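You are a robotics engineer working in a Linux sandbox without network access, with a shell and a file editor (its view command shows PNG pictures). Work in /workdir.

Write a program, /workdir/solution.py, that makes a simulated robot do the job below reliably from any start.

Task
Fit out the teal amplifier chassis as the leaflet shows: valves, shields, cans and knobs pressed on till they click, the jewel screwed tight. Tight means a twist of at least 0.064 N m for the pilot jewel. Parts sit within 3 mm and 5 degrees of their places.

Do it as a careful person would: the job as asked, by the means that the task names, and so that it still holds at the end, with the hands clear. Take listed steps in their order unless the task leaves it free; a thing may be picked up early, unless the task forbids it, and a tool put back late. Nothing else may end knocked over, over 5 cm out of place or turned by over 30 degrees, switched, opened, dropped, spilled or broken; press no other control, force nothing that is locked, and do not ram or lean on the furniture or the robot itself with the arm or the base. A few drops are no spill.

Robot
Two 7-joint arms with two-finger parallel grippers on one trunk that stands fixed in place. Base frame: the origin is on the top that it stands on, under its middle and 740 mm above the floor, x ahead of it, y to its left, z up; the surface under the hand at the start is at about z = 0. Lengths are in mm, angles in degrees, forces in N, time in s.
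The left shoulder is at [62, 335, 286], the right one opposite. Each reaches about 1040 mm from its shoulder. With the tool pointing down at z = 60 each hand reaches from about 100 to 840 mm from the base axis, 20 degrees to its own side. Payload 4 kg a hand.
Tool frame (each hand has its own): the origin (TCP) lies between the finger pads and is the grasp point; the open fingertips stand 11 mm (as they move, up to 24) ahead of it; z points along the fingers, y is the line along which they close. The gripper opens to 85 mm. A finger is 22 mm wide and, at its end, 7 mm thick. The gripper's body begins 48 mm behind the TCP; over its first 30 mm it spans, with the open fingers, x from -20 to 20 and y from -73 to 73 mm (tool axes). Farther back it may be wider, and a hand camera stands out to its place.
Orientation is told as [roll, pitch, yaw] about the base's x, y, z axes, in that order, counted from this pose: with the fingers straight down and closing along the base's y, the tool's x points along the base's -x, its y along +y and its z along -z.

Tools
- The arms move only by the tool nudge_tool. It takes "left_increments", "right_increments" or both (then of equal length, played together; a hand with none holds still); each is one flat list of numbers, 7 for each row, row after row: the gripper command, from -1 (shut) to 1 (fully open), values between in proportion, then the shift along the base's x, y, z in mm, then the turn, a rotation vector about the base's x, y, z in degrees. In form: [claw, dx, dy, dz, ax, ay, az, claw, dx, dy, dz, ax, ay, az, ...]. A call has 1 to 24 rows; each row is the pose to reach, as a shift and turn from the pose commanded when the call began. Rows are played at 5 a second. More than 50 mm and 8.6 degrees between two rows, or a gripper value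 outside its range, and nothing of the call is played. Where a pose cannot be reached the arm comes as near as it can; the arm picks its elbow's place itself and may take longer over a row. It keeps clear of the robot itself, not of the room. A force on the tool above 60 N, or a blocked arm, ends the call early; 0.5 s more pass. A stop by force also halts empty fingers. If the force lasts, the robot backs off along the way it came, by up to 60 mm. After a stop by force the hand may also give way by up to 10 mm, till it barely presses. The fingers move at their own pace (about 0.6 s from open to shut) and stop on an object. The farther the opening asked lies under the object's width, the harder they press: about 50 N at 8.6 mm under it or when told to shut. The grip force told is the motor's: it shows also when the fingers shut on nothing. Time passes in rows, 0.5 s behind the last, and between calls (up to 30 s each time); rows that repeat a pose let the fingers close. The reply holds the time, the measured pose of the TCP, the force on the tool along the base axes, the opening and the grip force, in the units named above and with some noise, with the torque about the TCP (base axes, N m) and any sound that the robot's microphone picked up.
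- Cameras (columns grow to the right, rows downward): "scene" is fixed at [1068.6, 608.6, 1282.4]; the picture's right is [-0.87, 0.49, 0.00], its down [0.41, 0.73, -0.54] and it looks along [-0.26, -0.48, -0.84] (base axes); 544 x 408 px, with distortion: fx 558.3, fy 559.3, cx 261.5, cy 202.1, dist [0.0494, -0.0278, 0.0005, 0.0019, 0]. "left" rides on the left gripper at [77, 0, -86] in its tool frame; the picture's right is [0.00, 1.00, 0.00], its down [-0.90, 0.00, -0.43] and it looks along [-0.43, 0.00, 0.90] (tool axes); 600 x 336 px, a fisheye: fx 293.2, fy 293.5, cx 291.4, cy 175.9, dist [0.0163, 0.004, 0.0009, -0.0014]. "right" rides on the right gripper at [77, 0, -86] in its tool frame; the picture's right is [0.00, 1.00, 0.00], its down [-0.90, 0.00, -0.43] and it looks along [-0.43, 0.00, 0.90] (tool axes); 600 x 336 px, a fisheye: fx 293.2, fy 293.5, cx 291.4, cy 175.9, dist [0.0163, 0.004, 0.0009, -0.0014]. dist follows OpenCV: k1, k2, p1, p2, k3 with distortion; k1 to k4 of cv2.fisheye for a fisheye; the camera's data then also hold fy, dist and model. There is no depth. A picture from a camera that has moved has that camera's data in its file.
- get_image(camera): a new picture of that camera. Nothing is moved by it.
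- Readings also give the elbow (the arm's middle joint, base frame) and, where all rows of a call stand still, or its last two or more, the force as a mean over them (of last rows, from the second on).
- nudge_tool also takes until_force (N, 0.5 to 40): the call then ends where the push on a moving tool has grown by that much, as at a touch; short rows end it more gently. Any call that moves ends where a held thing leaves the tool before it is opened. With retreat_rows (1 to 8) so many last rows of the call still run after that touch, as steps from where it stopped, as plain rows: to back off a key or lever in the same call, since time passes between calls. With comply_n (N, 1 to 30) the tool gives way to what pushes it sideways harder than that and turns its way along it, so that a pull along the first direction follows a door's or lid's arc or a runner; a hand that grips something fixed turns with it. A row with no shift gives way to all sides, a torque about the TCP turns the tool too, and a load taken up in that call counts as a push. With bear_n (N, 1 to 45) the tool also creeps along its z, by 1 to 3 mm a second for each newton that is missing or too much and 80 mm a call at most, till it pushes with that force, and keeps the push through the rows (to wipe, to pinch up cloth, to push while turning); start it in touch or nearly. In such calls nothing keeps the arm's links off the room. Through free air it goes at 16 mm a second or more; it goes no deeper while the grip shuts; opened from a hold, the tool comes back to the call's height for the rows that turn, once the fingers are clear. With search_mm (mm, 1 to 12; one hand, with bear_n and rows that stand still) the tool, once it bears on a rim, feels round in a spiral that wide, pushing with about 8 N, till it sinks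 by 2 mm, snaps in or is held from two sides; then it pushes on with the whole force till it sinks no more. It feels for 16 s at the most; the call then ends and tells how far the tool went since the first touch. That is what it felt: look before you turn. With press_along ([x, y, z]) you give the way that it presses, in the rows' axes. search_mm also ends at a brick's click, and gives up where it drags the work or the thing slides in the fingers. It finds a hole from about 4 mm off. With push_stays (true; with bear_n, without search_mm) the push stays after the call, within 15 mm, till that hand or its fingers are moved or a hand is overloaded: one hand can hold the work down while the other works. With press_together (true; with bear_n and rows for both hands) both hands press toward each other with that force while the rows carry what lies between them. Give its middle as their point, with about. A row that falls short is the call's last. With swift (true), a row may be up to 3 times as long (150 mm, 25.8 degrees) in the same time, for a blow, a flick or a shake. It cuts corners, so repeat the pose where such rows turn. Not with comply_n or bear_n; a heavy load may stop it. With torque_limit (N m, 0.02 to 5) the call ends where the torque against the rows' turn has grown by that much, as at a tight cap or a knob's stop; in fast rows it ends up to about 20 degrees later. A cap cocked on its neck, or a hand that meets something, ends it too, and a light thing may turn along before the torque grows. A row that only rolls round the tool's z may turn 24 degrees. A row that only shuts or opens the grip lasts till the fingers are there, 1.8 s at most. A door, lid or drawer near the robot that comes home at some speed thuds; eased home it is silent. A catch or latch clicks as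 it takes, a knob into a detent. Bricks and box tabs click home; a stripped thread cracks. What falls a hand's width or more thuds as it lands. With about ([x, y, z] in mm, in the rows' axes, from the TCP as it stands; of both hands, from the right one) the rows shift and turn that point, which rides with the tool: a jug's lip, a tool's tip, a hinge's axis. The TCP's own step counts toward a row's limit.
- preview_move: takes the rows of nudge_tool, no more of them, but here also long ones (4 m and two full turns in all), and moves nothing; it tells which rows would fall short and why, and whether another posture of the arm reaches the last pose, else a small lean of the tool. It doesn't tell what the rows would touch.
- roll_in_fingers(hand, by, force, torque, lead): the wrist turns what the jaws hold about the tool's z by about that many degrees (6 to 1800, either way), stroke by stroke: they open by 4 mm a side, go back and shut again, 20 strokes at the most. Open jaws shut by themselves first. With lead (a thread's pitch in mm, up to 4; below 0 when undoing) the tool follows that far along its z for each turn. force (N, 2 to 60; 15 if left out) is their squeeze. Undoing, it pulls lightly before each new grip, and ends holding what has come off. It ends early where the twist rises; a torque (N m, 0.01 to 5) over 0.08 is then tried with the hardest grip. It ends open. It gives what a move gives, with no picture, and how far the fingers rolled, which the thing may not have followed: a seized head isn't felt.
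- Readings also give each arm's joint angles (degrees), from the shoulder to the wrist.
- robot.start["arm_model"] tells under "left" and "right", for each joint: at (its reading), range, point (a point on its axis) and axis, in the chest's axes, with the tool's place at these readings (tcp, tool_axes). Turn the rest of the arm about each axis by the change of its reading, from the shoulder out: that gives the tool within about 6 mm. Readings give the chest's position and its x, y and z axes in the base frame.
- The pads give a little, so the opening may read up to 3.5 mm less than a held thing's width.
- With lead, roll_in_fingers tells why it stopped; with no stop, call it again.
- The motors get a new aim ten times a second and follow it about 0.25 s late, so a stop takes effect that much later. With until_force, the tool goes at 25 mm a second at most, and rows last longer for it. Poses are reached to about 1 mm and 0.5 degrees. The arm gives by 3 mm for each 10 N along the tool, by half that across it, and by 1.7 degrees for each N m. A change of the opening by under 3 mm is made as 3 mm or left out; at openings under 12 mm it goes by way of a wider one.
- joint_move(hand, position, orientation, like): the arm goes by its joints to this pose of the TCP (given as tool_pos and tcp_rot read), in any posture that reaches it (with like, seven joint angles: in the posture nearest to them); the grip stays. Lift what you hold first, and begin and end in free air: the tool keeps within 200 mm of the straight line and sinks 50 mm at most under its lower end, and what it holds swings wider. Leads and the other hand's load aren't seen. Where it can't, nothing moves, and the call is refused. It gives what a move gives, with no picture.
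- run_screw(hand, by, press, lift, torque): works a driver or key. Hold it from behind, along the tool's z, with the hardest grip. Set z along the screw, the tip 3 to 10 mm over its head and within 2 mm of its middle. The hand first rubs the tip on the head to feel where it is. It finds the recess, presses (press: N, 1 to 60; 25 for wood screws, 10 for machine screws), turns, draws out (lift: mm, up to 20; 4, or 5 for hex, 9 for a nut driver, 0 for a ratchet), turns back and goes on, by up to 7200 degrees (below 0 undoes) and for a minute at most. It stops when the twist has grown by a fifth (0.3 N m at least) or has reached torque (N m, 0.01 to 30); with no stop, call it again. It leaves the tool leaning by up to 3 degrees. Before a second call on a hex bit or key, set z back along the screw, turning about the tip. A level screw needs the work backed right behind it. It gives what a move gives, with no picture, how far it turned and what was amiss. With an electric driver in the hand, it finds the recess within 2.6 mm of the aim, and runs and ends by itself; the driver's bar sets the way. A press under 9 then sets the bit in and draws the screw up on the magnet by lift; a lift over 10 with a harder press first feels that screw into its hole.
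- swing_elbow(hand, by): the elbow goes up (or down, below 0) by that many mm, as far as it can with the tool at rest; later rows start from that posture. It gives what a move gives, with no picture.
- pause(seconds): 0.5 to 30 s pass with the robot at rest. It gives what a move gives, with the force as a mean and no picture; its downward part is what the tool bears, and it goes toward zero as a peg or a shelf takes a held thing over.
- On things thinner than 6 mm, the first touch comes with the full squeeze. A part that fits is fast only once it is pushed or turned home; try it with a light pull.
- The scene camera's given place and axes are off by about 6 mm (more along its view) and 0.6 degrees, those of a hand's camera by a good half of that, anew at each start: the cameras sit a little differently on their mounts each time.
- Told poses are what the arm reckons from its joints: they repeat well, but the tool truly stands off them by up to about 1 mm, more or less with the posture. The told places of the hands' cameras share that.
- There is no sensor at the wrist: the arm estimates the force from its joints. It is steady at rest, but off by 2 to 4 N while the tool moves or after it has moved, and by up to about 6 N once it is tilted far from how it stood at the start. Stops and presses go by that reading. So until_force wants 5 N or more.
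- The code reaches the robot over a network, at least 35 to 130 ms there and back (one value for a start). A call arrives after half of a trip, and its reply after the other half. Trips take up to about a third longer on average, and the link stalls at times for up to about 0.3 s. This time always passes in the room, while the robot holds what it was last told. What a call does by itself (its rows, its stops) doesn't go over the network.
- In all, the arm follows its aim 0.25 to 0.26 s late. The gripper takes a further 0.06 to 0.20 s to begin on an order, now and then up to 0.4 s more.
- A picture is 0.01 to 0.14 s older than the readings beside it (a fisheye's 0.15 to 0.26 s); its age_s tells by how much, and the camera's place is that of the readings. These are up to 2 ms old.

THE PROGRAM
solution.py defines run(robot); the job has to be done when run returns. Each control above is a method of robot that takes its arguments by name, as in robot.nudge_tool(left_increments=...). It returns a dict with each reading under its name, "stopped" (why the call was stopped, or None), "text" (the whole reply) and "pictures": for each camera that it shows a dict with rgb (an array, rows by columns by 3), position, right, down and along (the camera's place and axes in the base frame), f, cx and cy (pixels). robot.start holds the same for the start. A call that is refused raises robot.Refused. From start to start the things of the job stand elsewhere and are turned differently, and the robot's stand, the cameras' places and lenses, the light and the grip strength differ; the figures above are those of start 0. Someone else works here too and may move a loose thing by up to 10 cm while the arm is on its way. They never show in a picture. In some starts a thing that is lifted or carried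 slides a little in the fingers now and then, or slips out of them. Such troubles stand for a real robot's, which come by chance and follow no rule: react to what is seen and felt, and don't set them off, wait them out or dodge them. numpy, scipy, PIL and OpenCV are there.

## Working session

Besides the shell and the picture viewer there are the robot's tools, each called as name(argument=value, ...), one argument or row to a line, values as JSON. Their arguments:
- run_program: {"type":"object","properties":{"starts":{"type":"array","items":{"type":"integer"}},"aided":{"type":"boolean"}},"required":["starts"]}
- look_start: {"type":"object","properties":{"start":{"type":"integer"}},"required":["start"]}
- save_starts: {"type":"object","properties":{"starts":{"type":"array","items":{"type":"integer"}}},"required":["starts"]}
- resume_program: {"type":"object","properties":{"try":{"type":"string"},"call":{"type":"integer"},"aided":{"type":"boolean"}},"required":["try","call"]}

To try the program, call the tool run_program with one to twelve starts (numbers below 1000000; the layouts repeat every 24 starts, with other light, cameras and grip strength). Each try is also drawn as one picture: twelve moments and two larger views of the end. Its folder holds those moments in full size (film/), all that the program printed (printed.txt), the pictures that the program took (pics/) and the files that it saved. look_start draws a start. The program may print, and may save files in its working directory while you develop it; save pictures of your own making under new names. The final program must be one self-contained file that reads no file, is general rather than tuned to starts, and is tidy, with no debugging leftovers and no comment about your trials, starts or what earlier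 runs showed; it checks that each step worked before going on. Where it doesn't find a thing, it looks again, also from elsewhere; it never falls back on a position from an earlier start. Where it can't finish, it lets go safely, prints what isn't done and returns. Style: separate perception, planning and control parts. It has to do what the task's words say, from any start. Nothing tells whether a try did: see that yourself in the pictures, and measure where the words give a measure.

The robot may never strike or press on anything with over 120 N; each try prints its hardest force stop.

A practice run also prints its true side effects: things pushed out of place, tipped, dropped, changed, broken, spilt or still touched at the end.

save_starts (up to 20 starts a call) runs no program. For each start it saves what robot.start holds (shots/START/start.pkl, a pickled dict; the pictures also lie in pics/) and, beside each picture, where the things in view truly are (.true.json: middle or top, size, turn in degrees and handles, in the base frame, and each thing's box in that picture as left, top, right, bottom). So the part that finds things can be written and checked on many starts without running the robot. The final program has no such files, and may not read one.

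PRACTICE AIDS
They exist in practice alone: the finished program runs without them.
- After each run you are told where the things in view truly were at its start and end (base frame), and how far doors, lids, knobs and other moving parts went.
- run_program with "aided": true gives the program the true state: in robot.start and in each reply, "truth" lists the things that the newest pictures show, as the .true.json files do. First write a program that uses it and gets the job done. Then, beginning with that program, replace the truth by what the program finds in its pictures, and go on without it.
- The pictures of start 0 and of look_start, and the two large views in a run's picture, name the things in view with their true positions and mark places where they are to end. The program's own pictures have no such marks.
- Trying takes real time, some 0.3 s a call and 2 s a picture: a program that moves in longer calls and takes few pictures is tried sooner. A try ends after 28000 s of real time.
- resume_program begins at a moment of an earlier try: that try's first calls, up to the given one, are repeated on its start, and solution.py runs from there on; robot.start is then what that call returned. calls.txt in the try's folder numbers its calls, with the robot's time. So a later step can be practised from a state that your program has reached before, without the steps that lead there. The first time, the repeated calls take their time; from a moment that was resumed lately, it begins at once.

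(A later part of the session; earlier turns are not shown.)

```bash
cd /workdir && ls && wc -l src/*.py
```

```text
__pycache__
build.py
data
dev
nets
pics
runs
shots
solution.py
src
start0
tmp
trace.txt
   256 src/a_models.py
    49 src/b1_camera.py
    60 src/b2_network.py
   135 src/b3_view.py
   167 src/b4_fit.py
   168 src/b5_bench.py
    86 src/c_kinematics.py
   102 src/d1_routes.py
   152 src/d2_grasps.py
   116 src/d3_planner.py
   215 src/e_control.py
   434 src/f_job.py
   667 src/z_weights.py
  2607 total
```

```bash
cd /workdir && cat src/e_control.py
```

```text
# ======================================================================================
# Control
# ======================================================================================

class Setback(Exception):
    """A step that did not go as planned."""


class Arm:
    """One arm with its gripper and its camera.

    `held` is the part in its fingers, in the tool's frame. `aim` is the commanded pose while the tool
    presses on something; otherwise moves are reckoned from the measured pose. `pops` tells where
    the hand was when a part was heard to come off its mount.
    """

    TOUCH, CATCH = 8.0, 12.0
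    GIVE = 0.3
    SAFE_HEIGHT = 380.0

    def __init__(self, robot, side):
        self.robot, self.side, self.reply = robot, side, robot.start
        self.model, self.camera = robot.start["arm_model"][side], Camera()
        self.opening, self.held, self.aim = FULL_OPENING, None, None
        self.unloaded, self.sounds, self.pops = np.zeros(3), "", []

    def reading(self, name):
        return self.reply[f"{self.side}_{name}"]

    @property
    def pose(self):
        rotation = Rotation.from_euler("xyz", self.reading("tcp_rot"), degrees=True).as_matrix() @ TOOL_DOWN
        return pose_of(self.reading("tool_pos"), rotation)

    @property
    def commanded(self):
        return self.pose if self.aim is None else self.aim

    @property
    def load(self):
        return self.reading("force") - self.unloaded

    @property
    def twist(self):
        """The last joint's angle, counted about the tool's z."""
        return np.sign(np.dot(self.model["axis"][6], self.model["tool_axes"][2])) * self.reading("joint angles")[6]

    @property
    def sag(self):
        """How far the elbow is below its top, where routes are planned to have it."""
        return Posture(self.side, self.pose).elbow[2] - self.reading("elbow")[2]

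    @property
    def is_tangled(self):
        """Whether the shoulder or the wrist is turned inside out."""
        joints = self.reading("joint angles")
        return joints[1] < 0 or joints[5] < 0

    @property
    def spheres(self):
        return hand_spheres(max(self.reading("width"), self.opening), self.held)

    @property
    def foot(self):
        return self.held.moved(self.pose).at(0)

    @property
    def is_holding(self):
        """Whether the fingers are as far apart as the held part needs."""
        if self.held is None:
            return False
        slack = self.reading("width") - self.held.span([0, 1, 0])
        return self.held.kind.width - 2 * self.held.kind.radius - 6 < slack < 3

    def is_at(self, goal, distance=2.0, angle=1.5):
        offset = np.linalg.inv(goal) @ self.pose
        return np.linalg.norm(offset[:3, 3]) < distance and np.linalg.norm(turn_vector(offset[:3, :3])) < angle

    def order(self, control, **arguments):
        before = self.pose
        try:
            self.reply = getattr(self.robot, control)(**arguments)
        except self.robot.Refused as refusal:
            raise Setback(f"the robot refused: {refusal}") from None
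        heard = "".join(line for line in self.reply["text"].splitlines() if line.startswith("heard"))
        self.sounds, self.aim = self.sounds + heard, None
        if "pop" in heard:
            self.pops.append((np.array([before, self.pose]), self.spheres))

    def view(self, distance, with_held=False):
        picture = self.robot.get_image(camera=self.side)["pictures"][self.side]
        return View(picture, self.camera, self.reading("width"), distance, None if with_held else self.held)

    def play(self, poses, keep_aim=False, **options):
        """Play poses as rows. False if the robot stopped before their end."""
        for first in range(0, len(poses), 24):
            chunk, here = np.asarray(poses[first:first + 24]), self.commanded
            rows = np.column_stack([np.full(len(chunk), 2 * self.opening / FULL_OPENING - 1), chunk[:, :3, 3] - here[:3, 3],
                                    turn_vector(chunk[:, :3, :3] @ here[:3, :3].T)])
            self.order("nudge_tool", **{f"{self.side}_increments": rows.ravel().tolist()}, **options)
            if self.reply["stopped"]:
                return False
            self.aim = chunk[-1] if keep_aim else None
        return True

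    def follow(self, legs):
        """Go along the legs of a route, with a short rest at each corner: briskly, but slower when coming down low."""
        poses, was_tangled = [self.pose], self.is_tangled
        for leg in legs:
            sinking = (np.diff(leg[:, 2, 3], prepend=leg[0, 2, 3]) < -5) & (leg[:, 2, 3] < 210)
            for pose in (*leg[sinking | (np.arange(len(leg))[::-1] % 3 == 0)], leg[-1]):
                poses += list(glide(poses[-1], pose, 42, 8))
        done = 1
        while done < len(poses):
            stage = self.before_elbow_sinks(poses[done:done + 24])
            if not self.play(stage) or not self.is_at(stage[-1], 4, 1.3) or self.is_tangled and not was_tangled:
                return
            self.raise_elbow()
            done += len(stage)

    def before_elbow_sinks(self, poses):
        """The poses up to where the elbow would have drifted too low, as the joints take the shortest way."""
        joints, limit = np.array(self.reading("joint angles")), max(self.sag, 0) + 40
        for count, goal in enumerate(poses):
            for _ in range(2):
                pose, axes, points = self.links_at(joints)
                jacobian = np.vstack([np.radians(np.cross(axes, pose[:3, 3] - points).T), axes.T])
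                error = np.append(goal[:3, 3] - pose[:3, 3], turn_vector(goal[:3, :3] @ pose[:3, :3].T))
                joints = joints + np.linalg.pinv(jacobian) @ error
            if count > 2 and Posture(self.side, goal).elbow[2] - points[3, 2] > limit:
                return poses[:count]
        return poses

    def raise_elbow(self):
        if self.sag > 15 and not self.is_tangled:
            with contextlib.suppress(Setback):
                self.order("swing_elbow", hand=self.side, by=float(self.sag))

    def links_at(self, joints):
        """For some joint angles: the tool's pose, the joints' axes and a point on each."""
        points, axes = np.array(self.model["point"]), np.array(self.model["axis"])
        rotations = turn(axes, joints - self.model["at"])
        chest = pose_of(self.reply["chest position"], np.transpose(self.reply["chest axes"]))
        steps = pose_of(points - dot(rotations, points[:, None]), rotations)
        links = np.array(list(itertools.accumulate(steps, np.matmul, initial=chest))[1:])
        return (links[-1] @ pose_of(self.model["tcp"], np.transpose(self.model["tool_axes"])),
                dot(links[:, :3, :3], axes[:, None]), apply(links, points[:, None])[:, 0])

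    def untangle(self):
        """Raise the arm, and there turn it, by short moves of its joints, into the posture that routes are planned for."""
        self.rise(max(self.SAFE_HEIGHT - self.pose[2, 3], 0))
        present = np.array(self.reading("joint angles"))
        raised = np.array([0, 18, 0, 80, 0, 35, 0])
        for start, goal in itertools.pairwise((present, raised + present * (raised == 0), raised)):
            for joints in np.linspace(start, goal, int(abs(goal - start).max() / 30) + 2)[1:]:
                pose = self.links_at(joints)[0]
                orientation = Rotation.from_matrix(pose[:3, :3] @ TOOL_DOWN).as_euler("xyz", degrees=True)
                with contextlib.suppress(Setback):
                    self.order("joint_move", hand=self.side, position=pose[:3, 3].tolist(), orientation=orientation.tolist(),
                               like=joints.tolist())

    def relax(self):
        """Take any push off the tool."""
        if not self.is_at(self.commanded, 1.2, 180):
            self.play([*glide(self.commanded, self.pose, 20), self.pose], keep_aim=True)

    def rise(self, height):
        self.relax()
        self.follow([within_reach(self.side, glide(self.pose, shifted(self.pose, UP * height), 6))])

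    def lift_to(self, level):
        """Lift the relaxed tool straight up to a level, gently at first. False if what it holds is caught."""
        root = np.sqrt(max(level - self.commanded[2, 3], 1))
        rises = np.linspace(0, root, 1 + int(2.5 * root))[1:] ** 2
        poses = within_reach(self.side, shifted(self.commanded, UP * rises[:, None]))
        return self.play(poses, keep_aim=True, until_force=min(self.CATCH + max(self.load[2], 0), 40))

    def feel_to(self, goal, step=4.0, force=TOUCH, **options):
        """Go straight to a pose but stop at a touch. Returns how far short of it the tool is."""
        self.play(glide(self.commanded, goal, step), until_force=force, **options)
        return np.linalg.norm(self.pose[:3, 3] - goal[:3, 3])

    def set_opening(self, opening):
        self.relax()
        self.opening = float(min(opening, FULL_OPENING))
        self.play([self.commanded] * 2)

    def tare(self):
        """Take the present force as that of the free tool, and forget what was heard."""
        self.unloaded, self.sounds = np.array(self.reading("force")), ""

    def push(self, force, floor):
        """Push down, giving way to the sides, till something snaps in, the force is reached or the TCP is down at a height."""
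        for _ in range(25):
            load = self.load
            if "snap" in self.sounds or load[2] > force - 2 or self.pose[2, 3] < floor:
                break
            sideways = unit(load * (1 - UP)) * max(np.hypot(*load[:2]) - 2.5, 0)
            step = self.GIVE * (0.8 * sideways - np.clip(force - load[2] + 2, 7, 14) * UP)
            if not self.play([shifted(self.commanded, step * share) for share in (0.5, 1, 1)], keep_aim=True):
                break

    def feel_round(self, radius, force):
        """Rub the held part on what it touches, in a spiral, till it sinks in."""
        self.play([self.commanded] * 5, bear_n=force, search_mm=radius, press_along=[0, 0, -1])

    def roll(self, angle, torque):
        """Screw what stands between the fingers. Returns the angle turned and whether the twist has risen to the torque."""
        self.order("roll_in_fingers", hand=self.side, by=float(angle), force=15, torque=torque, lead=1)
        self.opening, why = self.reading("width"), self.reply["stopped"]
        if why and "torque asked" not in why:
            raise Setback(f"the screwing stopped: {why}")
        return self.reply["fingers rolled"], bool(why)
```

```bash
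cd /workdir && cat src/f_job.py
```

```text
# ======================================================================================
# The job
# ======================================================================================

ABOVE_EVERYTHING = Obstacles([(pose_of((0, 0, 268), np.eye(3)), (2000, 2000, 4))])
SURVEY_DISTANCE, CLOSE_DISTANCE, HAND_DISTANCE = 385.0, 195.0, 140.0
VALVE_NUDGE, VALVE_RUB, LIGHT_DAB, PLUG_DAB, GRIP_PUSH, TIP_PUSH = 4.0, 14.0, 11.0, 16.0, 44.0, 53.0
JEWEL_TORQUE, JEWEL_THREAD = 0.18, 900.0
DAB_ROUNDS, PLUG_DABS, RUBS = 2, 6, 3
MOST_FASTENINGS, MOST_SETBACKS, MOST_MOVES = 2, 10, 30


class Job:
    def __init__(self, robot):
        self.arms = {side: Arm(robot, side) for side in SHOULDERS}
        self.bench = Bench([arm.camera for arm in self.arms.values()])
        self.planner = Planner(self.bench)
        self.inspected, self.surveys, self.counted, self.lost_chassis = [], 0, 0, False
        self.setbacks, self.moves, self.fastenings = collections.Counter(), collections.Counter(), collections.Counter()

    # Getting about and looking

    def travel(self, arm, goal, obstacles):
        for attempt in range(4):
            arm.raise_elbow()
            if arm.is_tangled or arm.sag > 60 or attempt == 2:
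                arm.untangle()
            legs = plan_route(arm.side, arm.pose, goal, arm.twist, arm.spheres, obstacles)
            if legs is None or arm.is_tangled:
                raise Setback("there is no free way")
            arm.follow(legs)
            if arm.held and not arm.is_holding:
                raise Setback("the part slipped out")
            if arm.reply["stopped"] and "left the tool" not in arm.reply["stopped"]:
                self.lost_chassis = True
                raise Setback("the arm touched something on its way")
            if arm.is_at(goal) and not arm.is_tangled:
                return
        raise Setback("the arm fell short")

    def park(self, arm, obstacles):
        outward = np.sign(SHOULDERS[arm.side][1])
        goal = pose_of((480, 560 * outward, 310), turn(UP, 180) @ TOOL_DOWN)
        if not arm.is_at(goal, 30, 180):
            self.travel(arm, goal, obstacles)

    def take_turn(self, side, obstacles):
        """The arm of one side, with the other out of its way."""
        for other in self.arms.values():
            if other.side != side:
                self.park(other, obstacles)
        return self.arms[side]

    def look(self, arm, wishes, distance, obstacles, spread=False):
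        """Views for wishes of (target, direction to see it from, tool pose to stay near or None)."""
        views, used = [], []
        for target, direction, like in wishes:
            like = arm.pose if like is None else like
            plan = plan_look(arm.side, like, target, direction, distance, arm.spheres, obstacles, used if spread else ())
            if plan:
                with contextlib.suppress(Setback):
                    self.travel(arm, plan[0], obstacles)
                    views.append(arm.view(plan[2]))
                    used.append(plan[1])
        return views

    def survey(self):
        """Look over the whole bench from above, each arm taking its own side, and each time from other places."""
        obstacles = ABOVE_EVERYTHING if self.bench.chassis is None else self.bench.obstacles()
        views, straying = [], min(self.surveys, 3) / 3
        for side in SHOULDERS:
            arm, outward = self.take_turn(side, obstacles), np.sign(SHOULDERS[side][1])
            if not arm.held:
                arm.set_opening(FULL_OPENING)
            across = np.array([60, 240, 420]) * outward
            targets = [np.array([x, y, 0]) for row, x in enumerate((770, 600, 440, 300)) for y in across[::(-1) ** (row + 1)]]
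            strays = straying * self.planner.chance.uniform(-1, 1, (len(targets), 3)) * (1 - UP)
            like = pose_of(np.zeros(3), turn(UP, 180) @ TOOL_DOWN)
            wishes = [(target + 50 * stray, unit(UP + 0.4 * stray[[1, 0, 2]]), like) for target, stray in zip(targets, strays)]
            views += self.look(arm, wishes, SURVEY_DISTANCE - 70 * straying, obstacles)
        self.surveys += 1
        if not (self.bench.board is not None or self.bench.locate_furniture(views)) or not self.bench.locate_chassis(views):
            raise Setback("the chassis is not in sight")
        self.bench.check_fitted(views)
        self.bench.update(views)
        self.inspected, self.counted, self.lost_chassis = [], self.bench.part_count, False
        return views

    def circle_chassis(self, side):
        """Close views of the chassis from all round."""
        obstacles = self.bench.obstacles()
        wishes = [(apply(self.bench.chassis, [(x, 10, DECK_TOP)])[0], turn(UP, 2 * yaw) @ unit([0.5, 0, 1]),
                   pose_of(np.zeros(3), turn(UP, yaw) @ TOOL_DOWN))
                  for x, yaw in zip((-80, 60, -30, 90, -80, 30), range(55, 306, 50))]
        return self.look(self.take_turn(side, obstacles), wishes, CLOSE_DISTANCE, obstacles)

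    def get_to_know_bench(self):
        """Survey the bench, learn from the chassis how the cameras sit on the hands, and read the survey anew with that."""
        views = self.survey()
        close_views = self.circle_chassis("right") + self.circle_chassis("left")
        for view in close_views:
            self.bench.track_chassis(view, (14, 7, 3, 1.5))
        self.bench.locate_furniture(views)
        self.bench.loose = []
        self.bench.update(views + close_views)
        self.counted = self.bench.part_count

    def inspect(self, side, part):
        """Look closely at a part from three sides, two of them toward its ends."""
        obstacles = self.bench.obstacles()
        arm = self.take_turn(side, obstacles)
        level = frame_along(part.axis)[:, 1]
        lengthwise = np.cross(level, UP)
        slant = 1.1 if part.kind is SHIELD and part.tilt > 45 else 0.55
        directions = [unit(UP + slant * lengthwise), unit(UP + 0.3 * level), unit(UP - slant * lengthwise)]
        views = self.look(arm, [(part.centre, direction, None) for direction in directions], CLOSE_DISTANCE, obstacles, True)
        self.inspected += [body for body in self.bench.update(views) if np.linalg.norm(body.centre - part.centre) < 50]
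        if part in self.bench.loose:
            self.bench.loose.remove(part)
        if not self.inspected:
            raise Setback("the part is not where it was")

    def look_for(self, kind):
        """Survey the bench, and inspect each part of a kind that shows."""
        self.survey()
        for part in [part for part in self.bench.loose if part.kind is kind]:
            with contextlib.suppress(Setback):
                self.inspect("left" if part.centre[1] > 0 else "right", part)

    # Handling parts

    def check_held(self, arm, distance):
        """Look whether the part still sits in the fingers as it did. Returns the view."""
        view, part = arm.view(distance, with_held=True), arm.held.moved(arm.pose)
        if not arm.is_holding:
            raise Setback("the part slipped out")
        if drop := find_slide(part, view):
            arm.held = Body(part.kind, part.centre - UP * drop, part.axis).moved(np.linalg.inv(arm.pose))
            raise Setback("the part has slid in the fingers")
        return view

    def let_go(self, arm):
        """Open the fingers and lift them. Returns the part as it was held last."""
        part = arm.held.moved(arm.pose)
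        arm.set_opening(widest_opening(part, arm.pose, self.bench.obstacles(), WIDE_MARGIN - 4))
        arm.held = None
        arm.rise(HOVER)
        return part

    def lift(self, arm, height):
        """Lift a part that is on the chassis. One that is caught there is let go."""
        arm.relax()
        level = arm.pose[2, 3] + height
        free = arm.lift_to(level) or arm.pops and arm.lift_to(level)
        if not arm.is_holding:
            raise Setback("the part slipped out")
        if not free:
            self.bench.loose.append(self.let_go(arm))
            raise Setback("the part is caught")
        if arm.pops:
            raise Setback("a part was heard to come off")

    def pick(self, move):
        part, arm = move.part, self.take_turn(move.side, self.bench.obstacles())
        arm.set_opening(widest_opening(part, move.grasp, self.bench.obstacles(part), WIDE_MARGIN + 6))
        self.travel(arm, shifted(move.grasp, UP * HOVER), self.bench.obstacles())
        arm.tare()
        seen, explained = fit_body(part, [arm.view(HAND_DISTANCE + HOVER)], (0.5, 0.5, 0.1, 0.3, 0.6))
        self.planner.balked.append(part.centre)
        if explained < 12 or np.linalg.norm(seen.centre - part.centre) > 3.5:
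            raise Setback("the part is not where it was")
        if arm.feel_to(move.grasp) > 3:
            raise Setback("something is in the fingers' way")
        arm.set_opening(0)
        arm.held = centred_in_hand(part, arm.pose)
        if not arm.is_holding:
            raise Setback("the fingers missed the part")
        self.planner.balked.pop()
        self.bench.loose.remove(part)
        self.fastenings.clear()
        if self.bench.is_over_deck(part.centre):
            self.lift(arm, max(HOVER, hover_for(part.kind)))
        else:
            arm.rise(max(HOVER, hover_for(part.kind)))
        return arm

    def hold_over(self, arm, goal, hover):
        """The tool pose that has the held part at a height over a goal, in the goal's attitude."""
        holds = Holds(goal, np.linalg.inv(arm.held.frame)[None], self.bench.obstacles(), hover, (arm.side,), -1.0)
        if holds.merit[arm.side][0] == -np.inf:
            raise Setback("the part cannot be set down there from this grip")
        return shifted(holds.poses[arm.side][0], UP * hover)

    def bring_over(self, arm, goal, hover):
        """Bring the held part to some height over a goal. Returns the view from there."""
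        self.travel(arm, self.hold_over(arm, goal, hover), self.bench.obstacles())
        return self.check_held(arm, HAND_DISTANCE)

    def set_down(self, arm, goal):
        self.bring_over(arm, goal, 25)
        target = tool_for(arm.held, goal, arm.pose)
        arm.follow([glide(arm.pose, shifted(target, UP * 10))])
        arm.feel_to(shifted(target, UP * -26), 1.5)
        self.bench.loose.append(Body(goal.kind, self.let_go(arm).centre, goal.axis, 1.0))

    # Fitting parts

    def refit_chassis(self, view):
        self.lost_chassis = not self.bench.refit_chassis(view)
        if self.lost_chassis:
            raise Setback("the chassis is not where it was")

    def height_over(self, arm, place):
        """How high the held part's foot is over its seat."""
        return arm.foot[2] - self.bench.seat(place).at(0)[2]

    def line_up(self, arm, place):
        """Bring the held part over its place, looking from high above and from close by. Returns the seated tool pose."""
        hover = hover_for(place.kind)
        high = shifted(self.hold_over(arm, self.bench.seat(place), hover), UP * (100 - hover))
        self.travel(arm, within_reach(arm.side, high, 715), self.bench.obstacles())
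        self.refit_chassis(self.check_held(arm, HAND_DISTANCE + 30))
        self.bench.track_chassis(self.bring_over(arm, self.bench.seat(place), hover))
        return tool_for(arm.held, self.bench.seat(place), arm.pose)

    def dab(self, arm, search, seated):
        """Set the held part on its mount at the search's next spot. Whether it has gone in; if not, it is lifted again."""
        place, aim, floor = search.place, self.bench.seat(search.place).centre[:2], seated[2, 3] - 5
        spot = search.next_spot(aim, seated[:2, 1])
        touch = VALVE_RUB if place.kind is SHIELD else Arm.TOUCH
        if arm.feel_to(shifted(seated, (*(spot - aim), search.clearance)), force=touch, keep_aim=True) > 5:
            raise Setback("something is in the part's way")
        if place.kind is SHIELD and np.hypot(*arm.load[:2]) > VALVE_NUDGE:
            search.nudges.append((spot, unit(arm.load[:2])))
            return False
        arm.push(PLUG_DAB if place.kind.plug else LIGHT_DAB, floor)
        height = self.height_over(arm, place)
        if place.kind.plug and search.is_low(height):
            arm.push(PLUG_DAB + 12, floor)
        elif not (place.kind.plug or search.is_in(height) or "snap" in arm.sounds):
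            search.dabs.append((spot, spot, height))
            arm.feel_round(2.5 if place.kind is SHIELD else 4, LIGHT_DAB - 1)
            height = self.height_over(arm, place)
        search.dabs.append((spot, arm.foot[:2], height))
        arm.relax()
        if "snap" in arm.sounds:
            return True
        if height < -4.5:
            raise Setback("the part has come adrift")
        if not search.is_in(height):
            self.lift(arm, search.clearance - height)
        return search.is_in(height)

    def lift_clear(self, arm, place):
        if arm.is_holding and (lacking := hover_for(place.kind) - self.height_over(arm, place)) > 2:
            self.lift(arm, lacking)

    def find_mouth(self, arm, place):
        """Dab the held part on its mount till it sinks in, with a new look after some dabs. Returns the seated tool pose."""
        search = MouthSearch(place)
        for _ in range(DAB_ROUNDS):
            seated = self.line_up(arm, place)
            arm.tare()
            if any(self.dab(arm, search, seated) for _ in range(PLUG_DABS if place.kind.plug else RUBS)):
                return seated
            self.lift_clear(arm, place)
            self.bench.tracker.loosen(1.5)
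        raise Setback("the part did not find the mouth of its mount")

    def insert(self, arm, place):
        """Put the held part into its mount's mouth and press it by the grip. Unless it clicks, it is left standing loose."""
        try:
            seated = self.find_mouth(arm, place)
            if place.kind is not JEWEL:
                arm.push(GRIP_PUSH, seated[2, 3] - 6)
            arm.relax()
            off = arm.foot - self.bench.seat(place).at(0)
            if "snap" not in arm.sounds and max(np.hypot(*off[:2]), off[2]) > 7:
                raise Setback("the part is not in the mouth of its mount")
        except Setback:
            self.lift_clear(arm, place)
            raise
        self.let_go(arm)
        if "snap" in arm.sounds and off[2] < 3.5 and place.kind is not JEWEL:
            self.bench.fitted.append(place)
        else:
            self.bench.loose.append(self.bench.seat(place))

    def come_over(self, side, pose, opening):
        """Bring an empty hand over a tool pose on the chassis and look. Returns the arm and that pose, corrected."""
        arm, chassis = self.take_turn(side, self.bench.obstacles()), self.bench.chassis
        self.travel(arm, shifted(pose, UP * 22), self.bench.obstacles())
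        self.refit_chassis(arm.view(CLOSE_DISTANCE - 30))
        pose = self.bench.chassis @ np.linalg.inv(chassis) @ pose
        arm.follow([glide(arm.pose, shifted(pose, UP * 22))])
        arm.set_opening(opening)
        arm.tare()
        return arm, pose

    def press_top(self, seat, obstacles):
        """Press a part that stands at a seat with the fingertips, till it clicks or is felt to be home already."""
        plan = plan_press(seat, obstacles)
        if plan is None:
            raise Setback("the part's top is out of reach")
        arm, touch = self.come_over(*plan)
        arm.feel_to(shifted(touch, UP * -10), 2)
        arm.push(TIP_PUSH, touch[2, 3] - 9)
        height = arm.pose[2, 3] - touch[2, 3]
        arm.rise(HOVER)
        if not (height < 3 if "snap" in arm.sounds else -7 < height < 1.5):
            raise Setback("the part did not click")

    def screw_on(self, seat, obstacles):
        """Turn the jewel on, stroke by stroke, till it is found tight twice running, or more often if that is early."""
        plan = plan_strokes(seat, obstacles)
        if plan is None:
            raise Setback("there is no room to turn the jewel")
        side, start, stroke = plan
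        arm, start = self.come_over(side, start, JEWEL.width + 10)
        if arm.feel_to(start) > 3:
            raise Setback("something is in the fingers' way")
        turned, tight_strokes = 0, 0
        while tight_strokes < (2 if turned > JEWEL_THREAD else 4):
            if turned > 2500:
                raise Setback("the jewel does not come tight")
            arm.follow([glide(arm.pose, start)])
            angle, tight = arm.roll(stroke, JEWEL_TORQUE)
            if arm.opening < JEWEL.width + 5:
                raise Setback("the jewel is not between the fingers")
            turned, tight_strokes = turned + max(angle, 5), (tight_strokes + 1) * tight
        arm.rise(HOVER)

    def fasten(self, place, part):
        """Make fast a part that stands loose in its place."""
        self.fastenings[place] += 1
        (self.screw_on if place.kind is JEWEL else self.press_top)(self.bench.seat(place), self.bench.obstacles(part))
        self.bench.loose.remove(part)
        self.bench.fitted.append(place)

    # Setbacks

    def free_hand(self, arm):
        """Put down what an arm still holds, at the worst right below it, and lift the fingers clear."""
        for stop in self.planner.stops_for(arm.held.moved(arm.pose)) if arm.is_holding else ():
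            with contextlib.suppress(Setback):
                if arm.is_holding:
                    self.set_down(arm, stop)
        if arm.is_holding:
            arm.feel_to(shifted(arm.pose, -UP * arm.pose[2, 3]))
            self.bench.loose.append(self.let_go(arm))
        elif arm.held or arm.pose[2, 3] < 200:
            arm.set_opening(max(arm.reading("width") + 6, 30))
            arm.held = None
            arm.rise(2 * HOVER)

    def recover(self):
        """After a setback: free the hands, or look for the chassis if it has moved."""
        for arm in self.arms.values():
            if self.lost_chassis and arm.is_holding:
                arm.rise(100)
            else:
                self.free_hand(arm)
        self.inspected = []
        if self.lost_chassis:
            self.survey()

    # The leaflet's steps

    def next_place(self):
        """A place of the first step that is not done: one that is begun, else one with few setbacks, far ones first."""
        for arm in self.arms.values():
            while arm.pops:
                self.bench.loosen_near(*arm.pops.pop())
        for step in LEAFLET_STEPS:
            if places := [place for place in step if place not in self.bench.fitted]:
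                return min(places, key=lambda place: (self.bench.part_in(place) is None, self.setbacks[place] // 2,
                                                      -round(self.bench.seat(place).centre[0] / 30)))
        return None

    def advance(self, place):
        """Do the next thing toward filling a place: make its part fast, or look for a part, inspect it or move it."""
        for arm in self.arms.values():
            if arm.held:
                self.free_hand(arm)
        if (part := self.bench.part_in(place)) and self.fastenings[place] < MOST_FASTENINGS:
            return self.fasten(place, part)
        if self.bench.part_count < min(self.counted, PART_COUNT):
            self.survey()
        move = self.planner.next_move(place, 0.4 * self.setbacks[place], self.inspected)
        if move is None:
            self.look_for(place.kind)
            raise Setback("no part is at hand")
        if move.part not in self.inspected:
            return self.inspect(move.side, move.part)
        self.inspected = []
        arm = self.pick(move)
        return self.insert(arm, place) if move.final else self.set_down(arm, move.goal)

    def work(self):
        for _ in range(3):
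            with contextlib.suppress(Setback):
                if self.bench.chassis is None:
                    self.get_to_know_bench()
        while self.bench.chassis is not None and (place := self.next_place()):
            self.moves[place] += 1
            if self.setbacks[place] >= MOST_SETBACKS or self.moves[place] > MOST_MOVES:
                break
            try:
                self.advance(place)
                if not self.next_place():
                    self.bench.check_fitted(self.circle_chassis("left" if self.bench.chassis[1, 3] > 0 else "right"))
            except Setback as setback:
                print(f"{place.kind.name}: {setback}")
                self.setbacks[place] += 1
                with contextlib.suppress(Setback):
                    self.recover()

    def stand_back(self):
        for arm in self.arms.values():
            with contextlib.suppress(Setback):
                self.free_hand(arm)
                self.park(arm, ABOVE_EVERYTHING if self.bench.chassis is None else self.bench.obstacles())


def run(robot):
    job = Job(robot)
    try:
        job.work()
    finally:
        job.stand_back()
    missing = [place.kind.name for step in LEAFLET_STEPS for place in step if place not in job.bench.fitted]
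    print("Not fitted: " + ", ".join(missing) if missing else "All parts are fitted.")
```

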